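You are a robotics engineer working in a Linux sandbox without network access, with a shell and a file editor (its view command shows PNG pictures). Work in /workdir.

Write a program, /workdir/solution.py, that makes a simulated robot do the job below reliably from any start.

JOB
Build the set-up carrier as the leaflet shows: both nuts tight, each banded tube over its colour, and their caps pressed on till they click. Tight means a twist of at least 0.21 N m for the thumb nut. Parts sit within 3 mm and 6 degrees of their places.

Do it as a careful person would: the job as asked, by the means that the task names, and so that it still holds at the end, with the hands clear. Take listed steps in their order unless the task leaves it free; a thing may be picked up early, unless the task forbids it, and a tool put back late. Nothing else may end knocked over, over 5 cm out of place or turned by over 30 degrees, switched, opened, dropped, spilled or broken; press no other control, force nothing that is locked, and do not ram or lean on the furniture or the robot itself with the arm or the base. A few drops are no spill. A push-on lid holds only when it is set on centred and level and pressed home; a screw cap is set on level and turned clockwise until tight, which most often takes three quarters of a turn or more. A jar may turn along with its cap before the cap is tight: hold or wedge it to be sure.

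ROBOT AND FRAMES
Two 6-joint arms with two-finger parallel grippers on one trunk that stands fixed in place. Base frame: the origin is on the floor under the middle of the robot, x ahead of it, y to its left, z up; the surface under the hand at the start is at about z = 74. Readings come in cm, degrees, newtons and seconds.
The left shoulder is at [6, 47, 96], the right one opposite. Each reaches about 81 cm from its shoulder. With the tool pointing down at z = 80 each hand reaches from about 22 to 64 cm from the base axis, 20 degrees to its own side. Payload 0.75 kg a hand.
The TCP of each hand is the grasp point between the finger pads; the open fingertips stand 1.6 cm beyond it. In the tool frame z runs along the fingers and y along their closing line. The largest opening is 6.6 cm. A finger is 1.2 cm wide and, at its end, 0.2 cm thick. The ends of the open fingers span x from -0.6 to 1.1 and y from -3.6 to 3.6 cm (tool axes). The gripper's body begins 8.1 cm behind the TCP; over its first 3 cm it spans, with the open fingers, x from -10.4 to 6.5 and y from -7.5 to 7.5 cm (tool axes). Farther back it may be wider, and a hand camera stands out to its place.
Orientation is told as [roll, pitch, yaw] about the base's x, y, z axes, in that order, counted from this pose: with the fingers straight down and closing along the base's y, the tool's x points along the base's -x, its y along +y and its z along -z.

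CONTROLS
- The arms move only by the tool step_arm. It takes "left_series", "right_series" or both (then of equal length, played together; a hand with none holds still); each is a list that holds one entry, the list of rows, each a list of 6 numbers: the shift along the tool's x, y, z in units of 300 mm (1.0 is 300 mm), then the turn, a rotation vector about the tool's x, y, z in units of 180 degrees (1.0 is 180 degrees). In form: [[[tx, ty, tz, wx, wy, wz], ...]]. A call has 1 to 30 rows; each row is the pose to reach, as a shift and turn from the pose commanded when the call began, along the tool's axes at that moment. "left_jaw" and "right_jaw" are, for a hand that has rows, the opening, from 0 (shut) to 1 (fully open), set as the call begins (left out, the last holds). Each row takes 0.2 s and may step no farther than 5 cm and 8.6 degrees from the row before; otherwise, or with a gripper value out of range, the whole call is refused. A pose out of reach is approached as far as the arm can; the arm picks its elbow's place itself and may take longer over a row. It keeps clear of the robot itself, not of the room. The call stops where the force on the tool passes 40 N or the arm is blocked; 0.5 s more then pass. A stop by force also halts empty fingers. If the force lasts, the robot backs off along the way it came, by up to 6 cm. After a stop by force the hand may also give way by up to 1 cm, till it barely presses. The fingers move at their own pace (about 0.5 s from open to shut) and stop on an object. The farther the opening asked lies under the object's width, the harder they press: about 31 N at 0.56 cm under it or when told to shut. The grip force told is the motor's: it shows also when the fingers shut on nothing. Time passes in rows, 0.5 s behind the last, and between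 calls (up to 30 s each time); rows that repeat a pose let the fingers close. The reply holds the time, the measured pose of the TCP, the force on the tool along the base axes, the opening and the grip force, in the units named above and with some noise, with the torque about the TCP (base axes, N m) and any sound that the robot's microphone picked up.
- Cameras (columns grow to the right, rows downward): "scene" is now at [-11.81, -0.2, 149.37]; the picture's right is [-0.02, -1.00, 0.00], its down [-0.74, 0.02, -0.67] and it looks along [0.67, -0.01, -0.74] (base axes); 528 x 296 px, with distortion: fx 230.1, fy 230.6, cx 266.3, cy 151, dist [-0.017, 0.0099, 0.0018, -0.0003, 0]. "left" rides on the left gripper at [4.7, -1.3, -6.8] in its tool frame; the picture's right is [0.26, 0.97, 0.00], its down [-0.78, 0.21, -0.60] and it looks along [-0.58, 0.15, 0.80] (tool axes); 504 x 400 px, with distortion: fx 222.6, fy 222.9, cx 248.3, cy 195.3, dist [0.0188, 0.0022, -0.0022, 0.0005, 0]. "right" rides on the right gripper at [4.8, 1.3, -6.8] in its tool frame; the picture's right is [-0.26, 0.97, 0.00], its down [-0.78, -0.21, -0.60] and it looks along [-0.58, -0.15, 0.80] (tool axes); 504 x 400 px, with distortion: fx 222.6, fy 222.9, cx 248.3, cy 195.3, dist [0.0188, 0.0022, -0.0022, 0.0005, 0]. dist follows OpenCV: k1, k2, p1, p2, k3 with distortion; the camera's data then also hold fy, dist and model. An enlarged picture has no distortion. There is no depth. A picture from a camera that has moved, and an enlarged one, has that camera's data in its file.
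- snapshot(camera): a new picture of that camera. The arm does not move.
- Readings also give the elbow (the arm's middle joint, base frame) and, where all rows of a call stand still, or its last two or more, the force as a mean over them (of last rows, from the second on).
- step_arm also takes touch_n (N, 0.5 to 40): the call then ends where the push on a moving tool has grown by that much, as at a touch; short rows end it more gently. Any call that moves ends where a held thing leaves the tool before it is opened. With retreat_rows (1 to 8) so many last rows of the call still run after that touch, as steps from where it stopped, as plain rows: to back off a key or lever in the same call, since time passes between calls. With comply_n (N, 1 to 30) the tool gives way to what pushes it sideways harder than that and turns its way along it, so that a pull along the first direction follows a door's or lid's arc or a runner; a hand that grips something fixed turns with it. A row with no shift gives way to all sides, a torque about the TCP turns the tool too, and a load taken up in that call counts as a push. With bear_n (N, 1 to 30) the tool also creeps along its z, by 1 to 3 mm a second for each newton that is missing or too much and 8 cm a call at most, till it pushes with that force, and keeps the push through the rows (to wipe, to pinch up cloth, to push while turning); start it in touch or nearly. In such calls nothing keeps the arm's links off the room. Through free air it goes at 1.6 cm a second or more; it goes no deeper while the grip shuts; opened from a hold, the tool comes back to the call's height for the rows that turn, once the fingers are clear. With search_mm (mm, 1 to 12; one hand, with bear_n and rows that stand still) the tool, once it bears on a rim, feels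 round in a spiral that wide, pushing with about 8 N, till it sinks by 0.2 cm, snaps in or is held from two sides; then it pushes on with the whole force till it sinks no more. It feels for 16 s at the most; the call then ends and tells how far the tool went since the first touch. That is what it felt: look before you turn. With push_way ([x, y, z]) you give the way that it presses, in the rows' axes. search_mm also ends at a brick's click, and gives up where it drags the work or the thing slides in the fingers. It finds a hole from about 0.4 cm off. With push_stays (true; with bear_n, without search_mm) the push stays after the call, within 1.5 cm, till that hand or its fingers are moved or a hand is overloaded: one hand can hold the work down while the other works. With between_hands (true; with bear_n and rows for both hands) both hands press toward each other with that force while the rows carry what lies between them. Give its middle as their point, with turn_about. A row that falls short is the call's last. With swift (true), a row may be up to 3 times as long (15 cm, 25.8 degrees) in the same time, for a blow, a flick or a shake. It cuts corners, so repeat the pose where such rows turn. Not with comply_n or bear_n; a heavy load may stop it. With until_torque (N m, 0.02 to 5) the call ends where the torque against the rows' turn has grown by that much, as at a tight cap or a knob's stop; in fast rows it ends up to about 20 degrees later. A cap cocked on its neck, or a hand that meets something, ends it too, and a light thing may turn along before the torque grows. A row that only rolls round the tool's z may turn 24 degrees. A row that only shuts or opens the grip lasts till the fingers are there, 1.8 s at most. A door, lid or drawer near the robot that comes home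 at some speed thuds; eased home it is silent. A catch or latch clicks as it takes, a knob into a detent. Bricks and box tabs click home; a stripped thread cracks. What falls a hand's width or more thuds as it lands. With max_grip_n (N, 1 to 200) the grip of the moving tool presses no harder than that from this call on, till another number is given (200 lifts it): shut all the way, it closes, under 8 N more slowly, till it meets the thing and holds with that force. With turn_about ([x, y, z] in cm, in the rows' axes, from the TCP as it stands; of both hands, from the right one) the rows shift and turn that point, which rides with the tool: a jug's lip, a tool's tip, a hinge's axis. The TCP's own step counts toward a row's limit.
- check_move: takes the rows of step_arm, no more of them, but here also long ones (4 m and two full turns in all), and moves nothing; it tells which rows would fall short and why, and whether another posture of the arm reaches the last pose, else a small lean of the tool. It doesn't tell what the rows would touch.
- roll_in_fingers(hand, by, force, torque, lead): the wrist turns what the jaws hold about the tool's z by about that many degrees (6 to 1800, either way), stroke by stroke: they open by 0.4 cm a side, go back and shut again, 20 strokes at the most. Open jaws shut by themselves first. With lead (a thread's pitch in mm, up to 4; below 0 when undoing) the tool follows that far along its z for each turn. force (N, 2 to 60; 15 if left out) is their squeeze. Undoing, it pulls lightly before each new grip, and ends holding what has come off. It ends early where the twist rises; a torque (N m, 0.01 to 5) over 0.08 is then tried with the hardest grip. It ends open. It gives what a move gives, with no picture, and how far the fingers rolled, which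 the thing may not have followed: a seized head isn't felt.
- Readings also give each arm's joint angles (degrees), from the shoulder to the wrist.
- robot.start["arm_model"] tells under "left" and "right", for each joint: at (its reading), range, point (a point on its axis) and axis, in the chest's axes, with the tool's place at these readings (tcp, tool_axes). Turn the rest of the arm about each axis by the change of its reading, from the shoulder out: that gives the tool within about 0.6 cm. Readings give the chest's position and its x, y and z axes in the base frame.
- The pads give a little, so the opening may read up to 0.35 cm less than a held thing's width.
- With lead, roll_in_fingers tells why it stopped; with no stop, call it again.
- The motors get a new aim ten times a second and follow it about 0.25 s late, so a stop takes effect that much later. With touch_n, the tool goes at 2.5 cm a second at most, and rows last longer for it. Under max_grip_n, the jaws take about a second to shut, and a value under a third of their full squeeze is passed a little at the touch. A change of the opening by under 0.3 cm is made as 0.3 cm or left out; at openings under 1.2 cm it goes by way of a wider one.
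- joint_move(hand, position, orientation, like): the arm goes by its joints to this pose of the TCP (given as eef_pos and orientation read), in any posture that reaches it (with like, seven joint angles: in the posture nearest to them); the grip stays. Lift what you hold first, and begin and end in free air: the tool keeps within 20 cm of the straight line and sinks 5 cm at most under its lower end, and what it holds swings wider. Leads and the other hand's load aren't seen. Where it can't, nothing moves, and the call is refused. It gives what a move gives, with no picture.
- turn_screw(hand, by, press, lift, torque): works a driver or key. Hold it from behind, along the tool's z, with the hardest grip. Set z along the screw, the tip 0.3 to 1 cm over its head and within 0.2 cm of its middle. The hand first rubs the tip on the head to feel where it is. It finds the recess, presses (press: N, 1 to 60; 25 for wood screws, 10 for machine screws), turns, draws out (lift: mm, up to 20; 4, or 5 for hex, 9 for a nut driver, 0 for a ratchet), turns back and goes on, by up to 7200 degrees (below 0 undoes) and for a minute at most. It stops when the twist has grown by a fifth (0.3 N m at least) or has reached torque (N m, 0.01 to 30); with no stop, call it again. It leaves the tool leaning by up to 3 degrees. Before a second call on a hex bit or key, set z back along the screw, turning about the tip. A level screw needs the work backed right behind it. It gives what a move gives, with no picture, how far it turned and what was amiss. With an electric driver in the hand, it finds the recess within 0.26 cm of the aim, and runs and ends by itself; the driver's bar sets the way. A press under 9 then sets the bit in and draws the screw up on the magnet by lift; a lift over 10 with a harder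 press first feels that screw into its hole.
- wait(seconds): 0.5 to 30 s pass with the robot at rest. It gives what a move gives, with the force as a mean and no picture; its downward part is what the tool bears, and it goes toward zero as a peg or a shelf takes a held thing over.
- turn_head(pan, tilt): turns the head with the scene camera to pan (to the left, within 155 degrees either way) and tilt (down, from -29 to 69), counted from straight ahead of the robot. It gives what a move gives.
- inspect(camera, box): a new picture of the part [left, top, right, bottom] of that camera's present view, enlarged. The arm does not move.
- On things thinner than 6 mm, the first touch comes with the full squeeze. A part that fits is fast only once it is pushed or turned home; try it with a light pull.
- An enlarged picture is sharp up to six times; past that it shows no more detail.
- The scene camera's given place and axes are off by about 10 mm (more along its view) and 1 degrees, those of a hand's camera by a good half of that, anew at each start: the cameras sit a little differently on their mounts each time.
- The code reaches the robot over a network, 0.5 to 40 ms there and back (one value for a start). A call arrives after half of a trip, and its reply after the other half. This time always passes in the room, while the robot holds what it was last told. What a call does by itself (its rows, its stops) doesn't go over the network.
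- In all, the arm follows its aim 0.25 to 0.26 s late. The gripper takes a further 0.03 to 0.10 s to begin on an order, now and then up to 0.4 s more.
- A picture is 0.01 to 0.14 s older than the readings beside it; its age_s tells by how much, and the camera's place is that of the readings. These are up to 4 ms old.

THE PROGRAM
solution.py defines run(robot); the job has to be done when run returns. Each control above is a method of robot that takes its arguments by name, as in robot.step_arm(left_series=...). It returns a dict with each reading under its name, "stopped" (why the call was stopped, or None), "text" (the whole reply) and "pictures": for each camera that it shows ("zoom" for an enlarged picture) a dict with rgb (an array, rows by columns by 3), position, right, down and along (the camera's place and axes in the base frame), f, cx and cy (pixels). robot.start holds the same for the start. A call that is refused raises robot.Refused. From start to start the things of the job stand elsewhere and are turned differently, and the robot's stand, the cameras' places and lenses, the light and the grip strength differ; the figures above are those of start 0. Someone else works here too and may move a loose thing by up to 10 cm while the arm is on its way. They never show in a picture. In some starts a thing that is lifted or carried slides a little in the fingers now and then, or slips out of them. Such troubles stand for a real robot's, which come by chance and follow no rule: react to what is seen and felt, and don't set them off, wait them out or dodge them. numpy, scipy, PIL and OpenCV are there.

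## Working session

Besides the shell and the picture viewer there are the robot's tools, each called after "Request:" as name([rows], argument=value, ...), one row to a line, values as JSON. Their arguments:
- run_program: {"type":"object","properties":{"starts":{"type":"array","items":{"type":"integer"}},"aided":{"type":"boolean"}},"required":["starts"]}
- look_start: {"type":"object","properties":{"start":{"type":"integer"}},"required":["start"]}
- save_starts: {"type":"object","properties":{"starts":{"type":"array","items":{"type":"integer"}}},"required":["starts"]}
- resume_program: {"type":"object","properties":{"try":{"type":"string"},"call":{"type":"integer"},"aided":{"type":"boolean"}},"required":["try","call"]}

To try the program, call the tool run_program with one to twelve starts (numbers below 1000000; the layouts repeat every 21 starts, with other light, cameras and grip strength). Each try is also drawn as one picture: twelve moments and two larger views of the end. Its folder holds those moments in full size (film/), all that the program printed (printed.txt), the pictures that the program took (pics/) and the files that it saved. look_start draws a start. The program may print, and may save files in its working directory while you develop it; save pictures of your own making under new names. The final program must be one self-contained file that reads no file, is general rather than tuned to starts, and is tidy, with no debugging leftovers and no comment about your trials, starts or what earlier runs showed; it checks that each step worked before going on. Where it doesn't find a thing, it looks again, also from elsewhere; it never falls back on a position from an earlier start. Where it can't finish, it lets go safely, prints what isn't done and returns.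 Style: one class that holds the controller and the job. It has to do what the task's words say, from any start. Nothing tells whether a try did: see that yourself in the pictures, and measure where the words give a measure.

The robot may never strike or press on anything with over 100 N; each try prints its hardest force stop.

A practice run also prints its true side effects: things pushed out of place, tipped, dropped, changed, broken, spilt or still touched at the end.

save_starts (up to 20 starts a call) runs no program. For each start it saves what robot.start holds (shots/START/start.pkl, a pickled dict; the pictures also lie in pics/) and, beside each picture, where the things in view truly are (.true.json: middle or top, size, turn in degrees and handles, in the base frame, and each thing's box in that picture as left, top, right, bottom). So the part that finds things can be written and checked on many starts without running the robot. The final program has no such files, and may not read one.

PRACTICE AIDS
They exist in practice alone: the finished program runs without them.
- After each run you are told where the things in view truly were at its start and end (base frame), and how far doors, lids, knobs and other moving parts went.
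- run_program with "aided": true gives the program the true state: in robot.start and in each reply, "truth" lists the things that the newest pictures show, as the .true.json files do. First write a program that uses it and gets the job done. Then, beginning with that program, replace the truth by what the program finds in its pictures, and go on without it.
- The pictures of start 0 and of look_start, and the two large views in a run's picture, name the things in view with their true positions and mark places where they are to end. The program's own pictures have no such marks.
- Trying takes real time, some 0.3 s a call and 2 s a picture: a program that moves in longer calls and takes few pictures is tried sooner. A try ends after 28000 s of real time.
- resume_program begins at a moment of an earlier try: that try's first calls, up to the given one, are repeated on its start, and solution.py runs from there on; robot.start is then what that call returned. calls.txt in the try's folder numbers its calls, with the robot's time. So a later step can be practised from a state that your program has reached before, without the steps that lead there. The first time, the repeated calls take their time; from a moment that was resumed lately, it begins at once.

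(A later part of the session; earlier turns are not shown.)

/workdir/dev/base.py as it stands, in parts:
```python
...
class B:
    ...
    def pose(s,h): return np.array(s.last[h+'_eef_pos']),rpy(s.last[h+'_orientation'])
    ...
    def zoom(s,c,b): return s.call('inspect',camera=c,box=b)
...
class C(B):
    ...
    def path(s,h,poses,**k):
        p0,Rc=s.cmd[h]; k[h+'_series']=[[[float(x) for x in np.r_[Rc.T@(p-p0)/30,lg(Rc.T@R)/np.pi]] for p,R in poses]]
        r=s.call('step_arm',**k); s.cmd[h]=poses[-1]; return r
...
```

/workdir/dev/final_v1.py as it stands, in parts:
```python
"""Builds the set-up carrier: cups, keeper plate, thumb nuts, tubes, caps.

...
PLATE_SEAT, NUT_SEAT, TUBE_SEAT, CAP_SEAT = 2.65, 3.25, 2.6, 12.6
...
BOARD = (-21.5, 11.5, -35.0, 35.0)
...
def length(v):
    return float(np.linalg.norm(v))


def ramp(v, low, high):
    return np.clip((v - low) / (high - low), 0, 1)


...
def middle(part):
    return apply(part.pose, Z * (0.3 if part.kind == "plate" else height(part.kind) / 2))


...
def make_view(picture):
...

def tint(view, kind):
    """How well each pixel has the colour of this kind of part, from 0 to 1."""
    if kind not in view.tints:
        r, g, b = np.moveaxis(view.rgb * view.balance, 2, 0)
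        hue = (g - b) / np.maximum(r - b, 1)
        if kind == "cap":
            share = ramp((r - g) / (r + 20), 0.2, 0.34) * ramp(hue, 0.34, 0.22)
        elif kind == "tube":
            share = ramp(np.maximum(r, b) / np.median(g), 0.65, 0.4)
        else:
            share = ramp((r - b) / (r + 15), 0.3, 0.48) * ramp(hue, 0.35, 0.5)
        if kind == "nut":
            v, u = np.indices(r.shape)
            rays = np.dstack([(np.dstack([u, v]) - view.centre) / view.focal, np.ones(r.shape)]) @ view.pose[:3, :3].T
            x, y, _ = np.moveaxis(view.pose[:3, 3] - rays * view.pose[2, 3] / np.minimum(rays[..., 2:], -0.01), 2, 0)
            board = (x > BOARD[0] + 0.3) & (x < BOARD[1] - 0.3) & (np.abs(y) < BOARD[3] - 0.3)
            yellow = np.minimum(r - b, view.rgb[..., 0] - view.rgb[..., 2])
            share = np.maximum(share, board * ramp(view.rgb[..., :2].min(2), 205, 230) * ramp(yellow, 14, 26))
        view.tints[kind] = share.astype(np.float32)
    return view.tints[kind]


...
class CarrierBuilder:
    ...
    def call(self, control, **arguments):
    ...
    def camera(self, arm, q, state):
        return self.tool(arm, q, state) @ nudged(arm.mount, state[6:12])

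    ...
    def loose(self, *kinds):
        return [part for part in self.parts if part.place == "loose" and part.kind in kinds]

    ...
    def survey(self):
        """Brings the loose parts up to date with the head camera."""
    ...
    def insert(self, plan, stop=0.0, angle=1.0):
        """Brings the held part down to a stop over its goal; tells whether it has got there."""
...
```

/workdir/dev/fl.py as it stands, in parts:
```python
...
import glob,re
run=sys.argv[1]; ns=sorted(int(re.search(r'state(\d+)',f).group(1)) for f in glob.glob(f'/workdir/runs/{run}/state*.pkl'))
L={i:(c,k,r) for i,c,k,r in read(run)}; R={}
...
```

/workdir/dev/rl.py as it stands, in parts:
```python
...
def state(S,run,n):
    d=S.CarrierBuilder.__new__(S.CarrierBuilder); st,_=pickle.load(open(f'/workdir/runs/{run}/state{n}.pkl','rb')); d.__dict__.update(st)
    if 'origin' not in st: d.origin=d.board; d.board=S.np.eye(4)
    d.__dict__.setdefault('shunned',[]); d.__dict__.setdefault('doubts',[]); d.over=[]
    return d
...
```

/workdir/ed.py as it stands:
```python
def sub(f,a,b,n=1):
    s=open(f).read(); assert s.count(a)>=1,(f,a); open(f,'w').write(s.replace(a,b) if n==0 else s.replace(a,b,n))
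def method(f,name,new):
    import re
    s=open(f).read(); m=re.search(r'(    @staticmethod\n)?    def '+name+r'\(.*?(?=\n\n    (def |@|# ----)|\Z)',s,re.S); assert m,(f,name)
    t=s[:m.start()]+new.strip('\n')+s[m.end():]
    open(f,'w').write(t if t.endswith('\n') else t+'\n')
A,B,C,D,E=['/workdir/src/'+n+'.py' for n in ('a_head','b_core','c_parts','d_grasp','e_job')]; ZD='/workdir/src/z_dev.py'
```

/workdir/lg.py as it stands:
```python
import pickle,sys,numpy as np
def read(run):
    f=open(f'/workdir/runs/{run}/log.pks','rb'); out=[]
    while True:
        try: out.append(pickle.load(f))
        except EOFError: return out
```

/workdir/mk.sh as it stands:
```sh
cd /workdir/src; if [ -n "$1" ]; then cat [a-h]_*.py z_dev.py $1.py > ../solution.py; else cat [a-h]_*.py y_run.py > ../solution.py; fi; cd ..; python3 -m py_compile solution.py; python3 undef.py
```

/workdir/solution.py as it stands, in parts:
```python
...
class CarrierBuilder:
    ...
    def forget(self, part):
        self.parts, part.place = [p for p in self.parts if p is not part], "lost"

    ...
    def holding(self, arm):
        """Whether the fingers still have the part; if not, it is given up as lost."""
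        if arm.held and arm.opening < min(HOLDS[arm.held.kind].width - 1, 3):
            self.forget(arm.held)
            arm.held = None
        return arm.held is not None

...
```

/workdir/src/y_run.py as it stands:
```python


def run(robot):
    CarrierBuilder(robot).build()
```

View /workdir/v/n321.png

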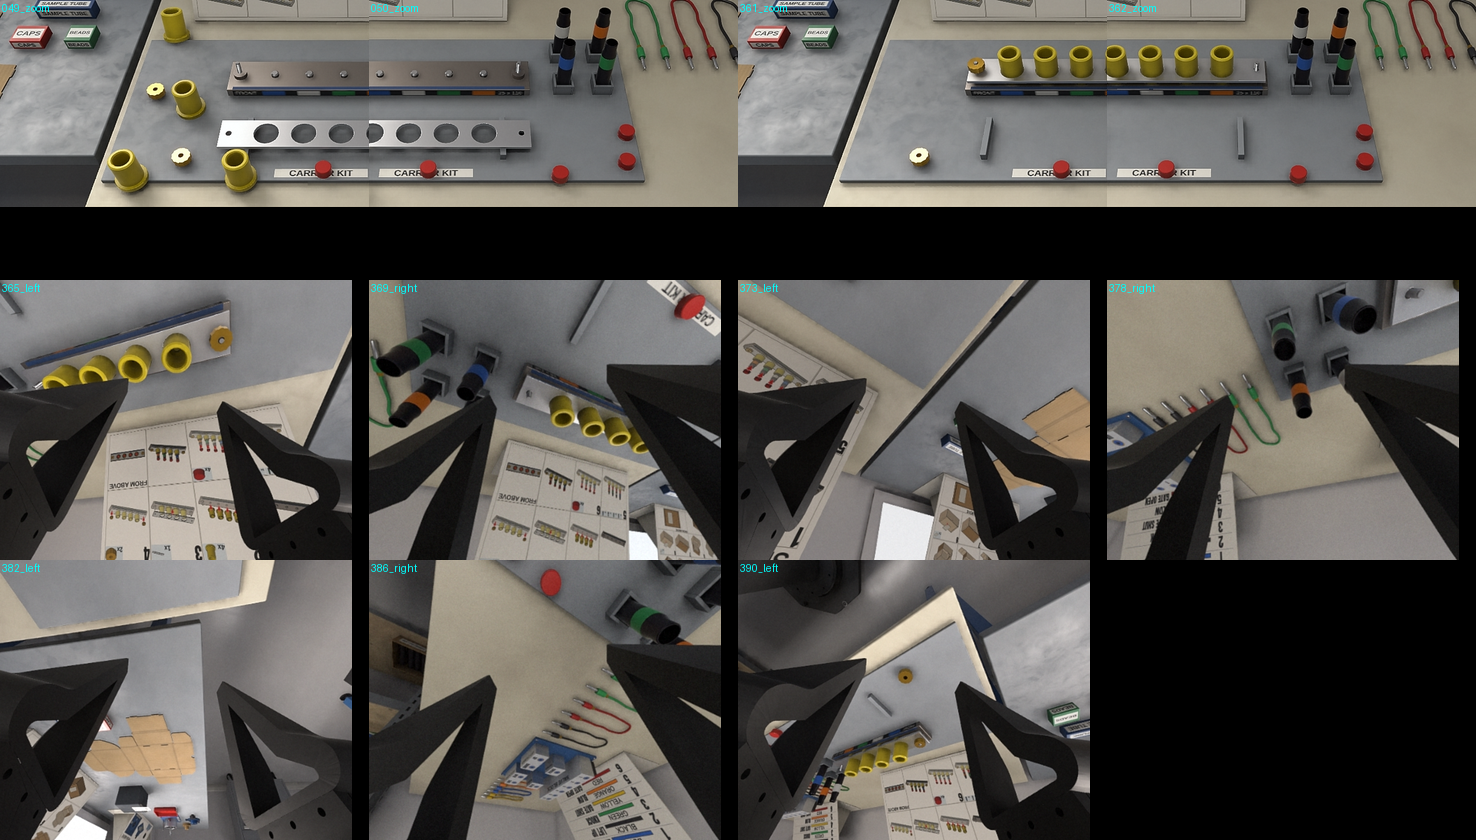

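```bash
cd /workdir && cmp solution.py dev/final_v1.py && echo same && python3 - <<'EOF'
import cv2,numpy as np,glob,os
im=cv2.imread('runs/026_start321/pics/361_zoom.png')[...,::-1]; print(im.shape)
u,v=int((918-738)/0.7),int(156/0.7)
print('nut',im[v-8:v+9:4,u-8:u+9:4].reshape(-1,3)[:14].tolist())
print('label',im[int(171/0.7),int((1018-738)/0.7)],'board',im[v,u+40],'table',im[int(195/.7),u])
EOF
cat dev/hd.py | head -60
```

```text
same
(296, 528, 3)
nut [[141, 138, 133], [255, 255, 227], [252, 255, 223], [253, 255, 223], [251, 255, 220], [255, 255, 225], [251, 254, 221], [255, 255, 231], [255, 255, 227], [253, 255, 221], [251, 254, 218], [252, 253, 223], [82, 54, 15], [53, 38, 9]]
label [221 217 205] board [143 144 145] table [213 202 180]
import sys; sys.path.insert(0,'/workdir'); sys.path.insert(0,'/workdir/dev')
from rl import *
S=load(); globals().update({k:v for k,v in vars(S).items() if k[0]!="_"})
np.set_printoptions(precision=2,suppress=True,linewidth=200)
def desc(pose): return f"{pose[:3,3].round(2)} ax{(pose[:3,2]).round(2)} t{tilt(pose):.0f}"
def replay(run,n,end):
    d=state(S,run,n); V={}
    for i,c,k,r in read(run):
        if i<=n or i>end: continue
        d.robot=Bag(**{'wait':lambda **k: d.reading, c:lambda **k: r})
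        if c=='snapshot' and k['camera']!='scene': V[i]=d.look(getattr(d,k['camera'])); V[i].truth=r.get('truth')
        else: d.call(c,**k)
    return d,V
def flip(kind,pose): return pose@frame(Z*height(kind),turn(X*np.pi))
```

```bash
cd /workdir && cat dev/rl.py; python3 - <<'EOF'
import cv2,numpy as np,glob,os
out=[]
for d in sorted(glob.glob('runs/02[3-6]_*')):
    P=sorted(glob.glob(d+'/pics/*zoom.png'),key=lambda f:int(os.path.basename(f).split('_')[0]))[2:3]
    for f in P:
        im=cv2.imread(f); a=cv2.GaussianBlur(im[...,::-1].astype(np.float32),(0,0),0.7)
        m=(a[...,:2].min(2)>248); y=m&(a[...,0]-a[...,2]>20)
        im[m]=(255,128,0); im[y]=(255,0,255); cv2.putText(im,d[-3:],(5,20),0,0.7,(0,255,255),2); out.append((int(m.sum()),im))
out=[im for n,im in sorted(out,key=lambda o:-o[0]) if n>20][:20]; print(len(out))
while len(out)%4: out.append(out[0]*0)
cv2.imwrite('v/glare.png',cv2.resize(np.vstack([np.hstack(out[i:i+4]) for i in range(0,len(out),4)]),None,fx=.7,fy=.7,interpolation=cv2.INTER_AREA))
EOF
```

```text
# replay of looks from a state file
import sys,os,pickle,time; sys.path.insert(0,'/workdir')
from lg import read
import types
def load():
    m=types.ModuleType('sol'); exec(compile(''.join(open(f'/workdir/src/{f}').read() for f in sorted(os.listdir('/workdir/src')) if f[0] in 'abcdefgh' and f[1]=='_'),'sol','exec'),m.__dict__); return m
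def state(S,run,n):
    d=S.CarrierBuilder.__new__(S.CarrierBuilder); st,_=pickle.load(open(f'/workdir/runs/{run}/state{n}.pkl','rb')); d.__dict__.update(st)
    if 'origin' not in st: d.origin=d.board; d.board=S.np.eye(4)
    d.__dict__.setdefault('shunned',[]); d.__dict__.setdefault('doubts',[]); d.over=[]
    return d
if __name__=='__main__':
    S=load(); np=S.np; np.set_printoptions(precision=2,suppress=True)
    run,n=sys.argv[1],int(sys.argv[2]); d=state(S,run,n); end=int(sys.argv[3]) if len(sys.argv)>3 else 1e9
    for i,c,k,r in read(run):
        if i<=n or i>end: continue
        d.robot=S.Bag(**{c:lambda **k: r})
        if c=='snapshot' and k['camera']!='scene':
            arm=getattr(d,k['camera']); d.slid=[]; t=time.time(); v=d.look(arm)
            print(i,arm.name[0],'%.2f/%.0f'%(v.fit.share,v.fit.sought),v.tool[:3,3],*[np.round(x,2) for x in d.slid],'| stud',S.apply(S.inverse(d.board),(0,15.5,0))[:2],S.apply(S.inverse(d.board),(0,-15.5,0))[:2],'%.2fs'%(time.time()-t))
        else: d.call(c,**k)
20
```

View /workdir/v/glare.png

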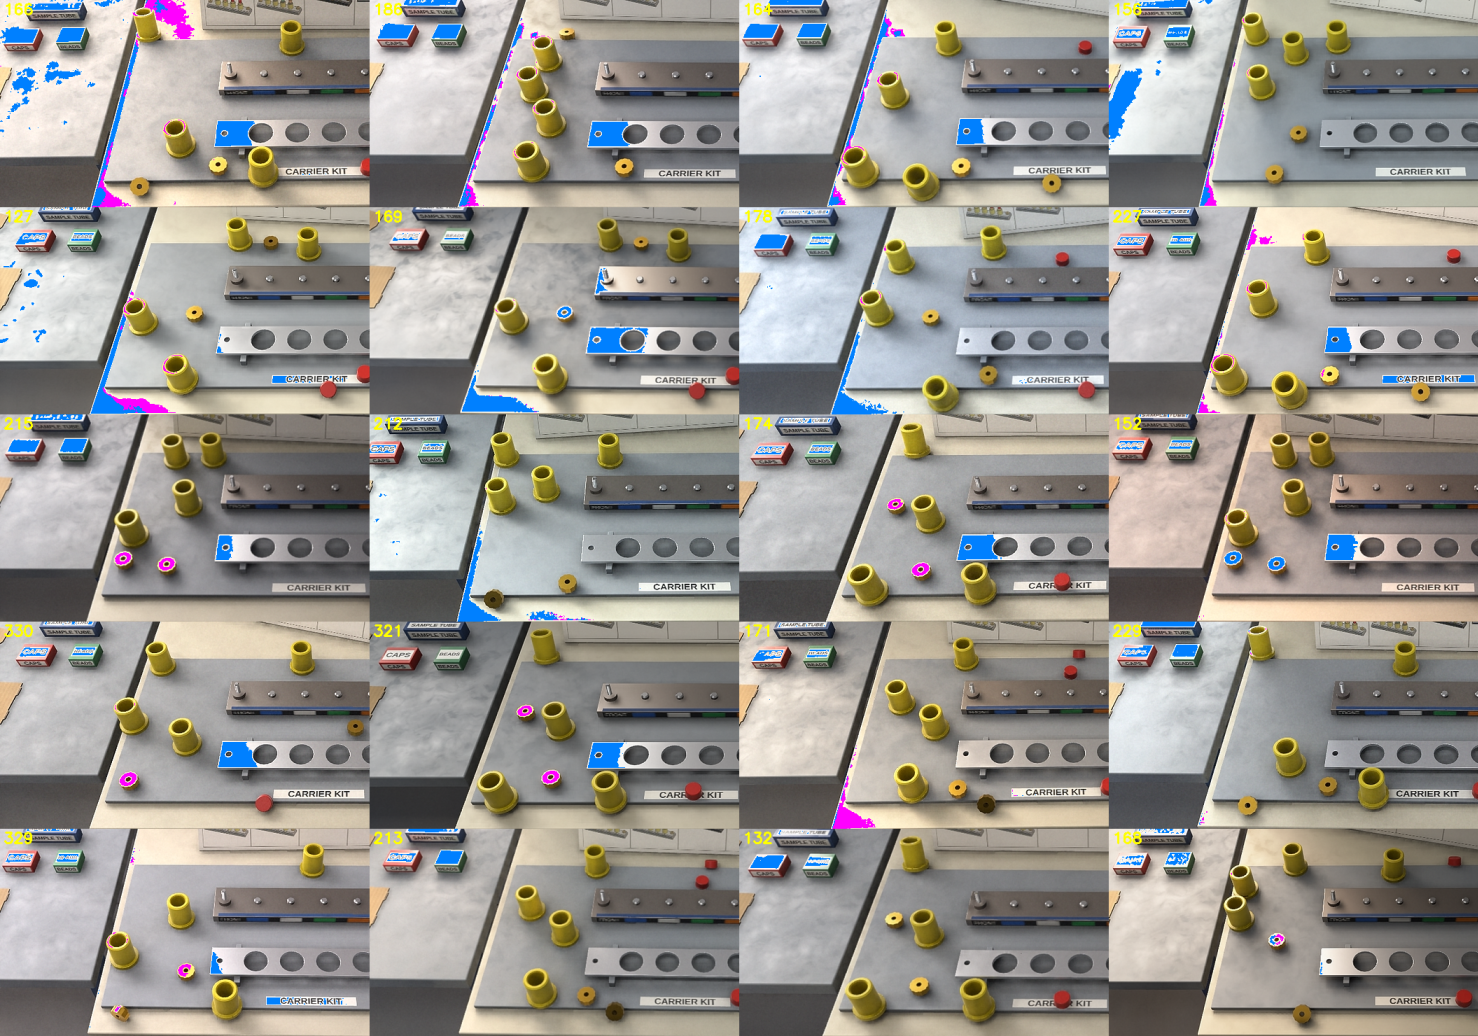

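```bash
cd /workdir && rm -rf src_v1 && cp -r src src_v1 && cat > /tmp/e2.py <<'EOF'
import sys; sys.path.insert(0,'/workdir')
from ed import *
s=open(A).read()
a=s.index('        if kind == "nut":\n            v, u = np.indices'); b=s.index('        view.tints[kind] = share')
s=s[:a]+'''        if kind == "nut":
            share = np.maximum(share, glare(view, r - b))
'''+s[b:]
s=s.replace('''def tint(view, kind):''','''def glare(view, warmth):
    """Where brass may glare on the board: in pale yellow, or, clear of the steel parts, in plain white."""
    v, u = np.indices(warmth.shape)
    rays = np.dstack([(np.dstack([u, v]) - view.centre) / view.focal, np.ones(u.shape)]) @ view.pose[:3, :3].T
    rays, eye = rays / np.minimum(rays[..., 2:], -0.01), view.pose[:3, 3]
    x, y, _ = np.moveaxis(eye - rays * eye[2], 2, 0)
    board = (x > BOARD[0] + 0.3) & (x < BOARD[1] - 0.3) & (np.abs(y) < BOARD[3] - 0.3)
    clear = np.minimum(np.abs(y), np.abs(y + rays[..., 1] * NUT_SEAT)) > 18
    bright, yellow = view.rgb[..., :2].min(2), np.minimum(warmth, view.rgb[..., 0] - view.rgb[..., 2])
    return board * np.maximum(ramp(bright, 205, 230) * ramp(yellow, 14, 26), clear * ramp(bright, 235, 250))


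def tint(view, kind):''')
open(A,'w').write(s)
EOF
python3 /tmp/e2.py && cat > dev/gl.py <<'EOF'
from hd import *
import glob,re,types
O=types.ModuleType('o'); exec(open('/workdir/dev/final_v1.py').read(),O.__dict__)
def one(run):
    ns=sorted(int(re.findall(r'state(\d+)',f)[0]) for f in glob.glob(f'/workdir/runs/{run}/state*.pkl'))
    if not ns: return run
    L=[]
    for i,c,k,r in read(run):
        if i>ns[0]: break
        if c=='inspect': L.append(r)
    res=[]
    for M in (O,S):
        d=state(M,run,ns[0]); d.parts=d.parts[:5]; it=iter(L[2:4]); d.robot=Bag(inspect=lambda **k: next(it))
        for a in d.arms: a.parked=True
        d.survey(); res.append([M.middle(p)[:2].round(1).tolist() for p in d.loose('nut')])
    org=np.round(((d.origin[:2,3]-d.left.state[12:14])-4)/5)*5+4
    T={tuple((np.array(t['centre'][:2])-org).round(1).tolist()) for r in L[2:4] for t in r.get('truth',[]) if t['name']=='thumb nut'}
    err=lambda R:[round(min(length(np.subtract(p,t)) for t in T),1) for p in R] if T else R
    return f'{run} true {len(T)} old {err(res[0])} new {err(res[1])}'
if __name__=='__main__':
    from multiprocessing import Pool
    for l in Pool(4).imap(one,[d.split('/')[-1] for d in sorted(glob.glob('/workdir/runs/02[3-5]_*'))]): print(l)
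EOF
cd dev && time python3 gl.py
```

```text
Still running in the background as job /tmp/bash_jobs.1000/d44ffa4eb3f8 (pid 8266).
```

```bash
J=/tmp/bash_jobs.1000/d44ffa4eb3f8; cat $J/stdout | tail; tail -5 $J/stderr; ps -eo pid,pcpu,rss,stat,cmd | grep gl.py | head; nproc; free -g | head -2; kill -- -$(cat $J/pid)
```

```text
 8307  0.0  2648 S    grep gl.py
2
               total        used        free      shared  buff/cache   available
Mem:               3           0           2           0           0           3
```

```bash
cd /workdir/dev && sed -i 's/Pool(4)/Pool(2)/; s/print(l)/print(l,flush=True)/' gl.py && export OMP_NUM_THREADS=1 OPENBLAS_NUM_THREADS=1 && time timeout 500 python3 gl.py
```

```text
023_start127 true 2 old [0.0, 0.0] new [0.0, 0.0]
023_start132 true 2 old [0.0, 0.0] new [0.0, 0.0]
023_start136 true 2 old [0.0, 0.0] new [0.0, 0.0]
023_start152 true 2 old [] new [0.0, 0.0]
023_start156 true 2 old [0.0, 0.0] new [0.0, 0.0]
023_start158 true 2 old [0.1, 0.0] new [0.1, 0.0]
023_start162 true 2 old [0.0, 0.0] new [0.0, 0.0]
023_start163 true 2 old [0.1, 0.0] new [0.1, 0.0]
023_start164 true 2 old [0.3, 0.0] new [0.3, 0.0]
023_start165 true 2 old [0.0, 0.7] new [0.0, 0.7]
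023_start166 true 2 old [0.3, 0.0] new [0.3, 0.0]
023_start167 true 2 old [0.0, 0.1] new [0.0, 0.1]
024_start168 true 2 old [0.3] new [0.3, 0.0]
024_start169 true 2 old [0.0] new [0.0, 0.0]
024_start170 true 2 old [0.0, 0.4] new [0.0, 0.4]
024_start171 true 2 old [0.0, 0.4] new [0.0, 0.4]
024_start172 true 2 old [0.1, 0.0] new [0.1, 0.0]
024_start174 true 2 old [0.0] new [0.0, 0.0]
024_start178 true 2 old [0.0, 0.0] new [0.0, 0.0]
024_start180 true 2 old [0.2, 0.0] new [0.2, 0.0]
024_start184 true 2 old [0.0, 0.1] new [0.0, 0.1]
024_start186 true 2 old [0.0, 0.4] new [0.0, 0.4]
024_start187 true 2 old [0.4, 0.0] new [0.4, 0.0]
024_start188 true 2 old [0.1, 0.0] new [0.1, 0.0]
025_start212 true 2 old [0.0, 0.3] new [0.0, 0.3]
025_start213 true 2 old [0.0, 0.3] new [0.0, 0.3]
025_start215 true 2 old [0.0, 0.0] new [0.0, 0.0]
025_start216 true 2 old [0.0, 0.1] new [0.0, 0.1]
025_start220 true 2 old [0.0, 0.0] new [0.0, 0.0]
025_start221 true 2 old [0.1, 0.0] new [0.1, 0.0]
025_start223 true 2 old [0.1, 0.2] new [0.1, 0.2]
025_start226 true 2 old [0.0, 0.1] new [0.0, 0.1]
025_start227 true 2 old [0.1, 0.0] new [0.1, 0.0]
025_start228 true 2 old [0.0, 0.5] new [0.0, 0.5]
025_start229 true 2 old [0.2, 0.0] new [0.2, 0.0]
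025_start230 true 2 old [] new [0.0]
real	7m2.982s
user	13m27.456s
sys	0m14.193s
```

```bash
cd /workdir/dev && cat > gl2.py <<'EOF'
from hd import *
import glob,re,types,os
O=types.ModuleType('o'); exec(open('/workdir/dev/final_v1.py').read(),O.__dict__)
out=[]
for run in [d.split('/')[-1] for d in sorted(glob.glob('/workdir/runs/02[35]_*'))]:
    ns=sorted(int(re.findall(r'state(\d+)',f)[0]) for f in glob.glob(f'/workdir/runs/{run}/state*.pkl'))
    if len(ns)<7: continue
    d=state(S,run,ns[6]); best=(0,None); end=ns[7] if len(ns)>7 else 1e9
    for i,c,k,r in read(run):
        if i<=ns[5]: continue
        if i>end: break
        d.robot=Bag(**{c:lambda **k: r}); d.call(c,**k)
        if c=='snapshot' and k['camera']!='scene':
            arm=getattr(d,k['camera']); v=make_view(r['pictures'][arm.name]); v.pose=d.camera(arm,arm.q,arm.state); v.balance=d.balance[arm.name]
            if (v.rgb[...,:2].min(2)>238).sum()<=best[0]: continue
            new=tint(v,'nut'); v.tints={}; add=(new-O.tint(v,'nut'))>0.4
            if add.sum()>best[0]:
                im=v.rgb.astype(np.uint8)[...,::-1].copy(); im[add]=(255,0,255); cv2.putText(im,f'{run[-3:]} {i}',(5,30),0,1,(0,255,255),2); best=(add.sum(),im)
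    print(run,best[0],flush=True)
    if best[0]: out.append(best)
out=[im for n,im in sorted(out,key=lambda o:-o[0])][:8]
while len(out)%4: out.append(out[0]*0)
cv2.imwrite('/workdir/v/glare2.png',cv2.resize(np.vstack([np.hstack(out[i:i+4]) for i in range(0,len(out),4)]),None,fx=.7,fy=.7,interpolation=cv2.INTER_AREA))
EOF
export OMP_NUM_THREADS=1 OPENBLAS_NUM_THREADS=1 && time timeout 550 python3 gl2.py | tr '\n' ';'
```

```text
023_start127 3131;023_start132 0;023_start136 7632;023_start152 1560;023_start156 0;023_start158 3605;023_start162 0;023_start163 0;023_start164 0;023_start165 1052;023_start166 2221;023_start167 0;025_start212 4176;025_start213 0;025_start215 5008;025_start216 0;025_start220 0;025_start221 0;025_start223 0;025_start226 1184;025_start227 0;025_start228 1435;025_start229 315;025_start230 172;
real	0m41.071s
user	0m35.458s
sys	0m4.905s
```

View /workdir/v/glare2.png

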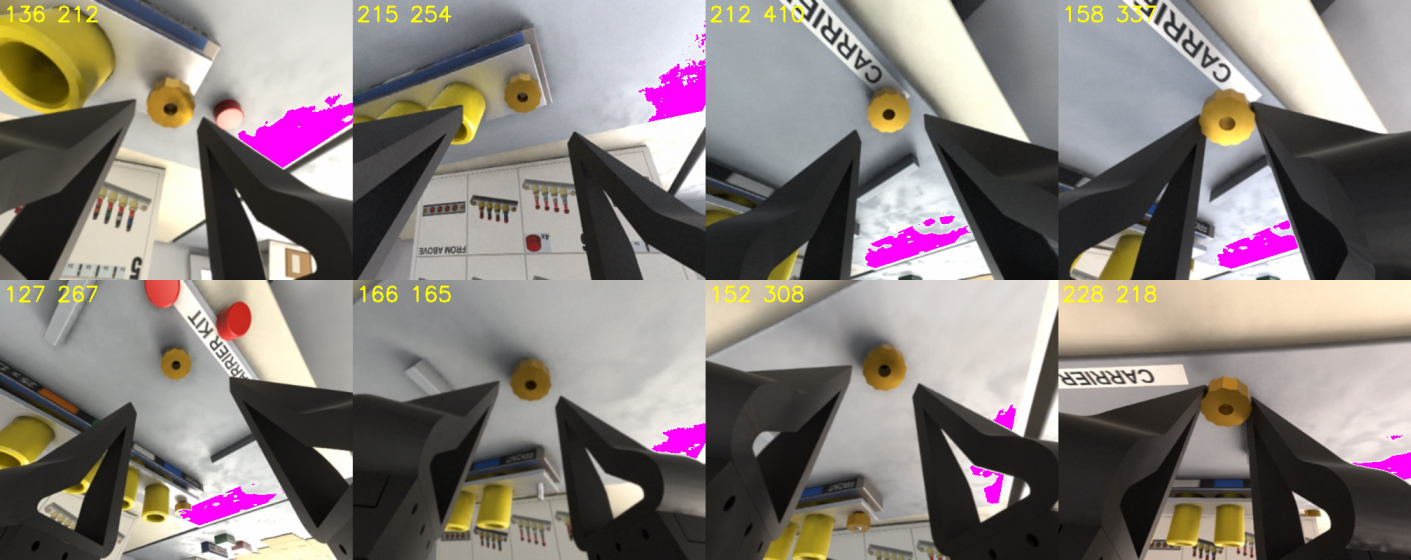

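```bash
cd /workdir && cat > /tmp/e3.py <<'EOF'
import sys; sys.path.insert(0,'/workdir')
from ed import *
s=open(A).read()
a=s.index('def glare('); b=s.index('def tint(')
s=s[:a]+'''def glare(view, warmth):
    """Where brass may glare on the board: in pale yellow, or for the head as a white spot clear of the steel parts."""
    v, u = np.indices(warmth.shape)
    rays = np.dstack([(np.dstack([u, v]) - view.centre) / view.focal, np.ones(u.shape)]) @ view.pose[:3, :3].T
    rays, eye = rays / np.minimum(rays[..., 2:], -0.01), view.pose[:3, 3]
    x, y, _ = np.moveaxis(eye - rays * eye[2], 2, 0)
    bright, yellow = view.rgb[..., :2].min(2), np.minimum(warmth, view.rgb[..., 0] - view.rgb[..., 2])
    share = ramp(bright, 205, 230) * ramp(yellow, 14, 26)
    if not view.fingers:
        clear = np.minimum(np.abs(y), np.abs(y + rays[..., 1] * NUT_SEAT)) > 18
        spot = ramp(bright, 235, 250) * (cv2.medianBlur(bright.astype(np.uint8), 61) < 200)
        share = np.maximum(share, clear * spot)
    return share * (x > BOARD[0] + 0.3) * (x < BOARD[1] - 0.3) * (np.abs(y) < BOARD[3] - 0.3)


'''+s[b:]
open(A,'w').write(s)
EOF
python3 /tmp/e3.py && sh mk.sh && awk 'length>120' solution.py; cd dev && sed -i "s#sorted(glob.glob('/workdir/runs/02\[3-5\]_\*'))#sorted(glob.glob('/workdir/runs/02[3-5]_*')) if d[-3:] in sys.argv[1:]#" gl.py && export OMP_NUM_THREADS=1 OPENBLAS_NUM_THREADS=1 && time timeout 500 python3 gl.py 152 168 169 174 230 212 166 127 215
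```

```text
023_start127 true 2 old [0.0, 0.0] new [0.0, 0.0]
023_start152 true 2 old [] new [0.0, 0.0]
023_start166 true 2 old [0.3, 0.0] new [0.3, 0.0]
024_start168 true 2 old [0.3] new [0.3, 0.0]
024_start169 true 2 old [0.0] new [0.0, 0.0]
024_start174 true 2 old [0.0] new [0.0, 0.0]
025_start212 true 2 old [0.0, 0.3] new [0.0, 0.3]
025_start215 true 2 old [0.0, 0.0] new [0.0, 0.0]
025_start230 true 2 old [] new [0.0]
real	1m54.771s
user	3m23.604s
sys	0m4.229s
```

```bash
cd /workdir && python3 - <<'EOF'
from ed import *
sub(D,'''            self.forget(arm.held)
            arm.held = None
''','''            print(f"A {arm.held.kind} has slipped out of the {arm.name} hand.")
            self.forget(arm.held)
            arm.held = None
''')
EOF
sh mk.sh && cp solution.py dev/final_v2.py && sh mk.sh x9
```

```text
(no output)
```

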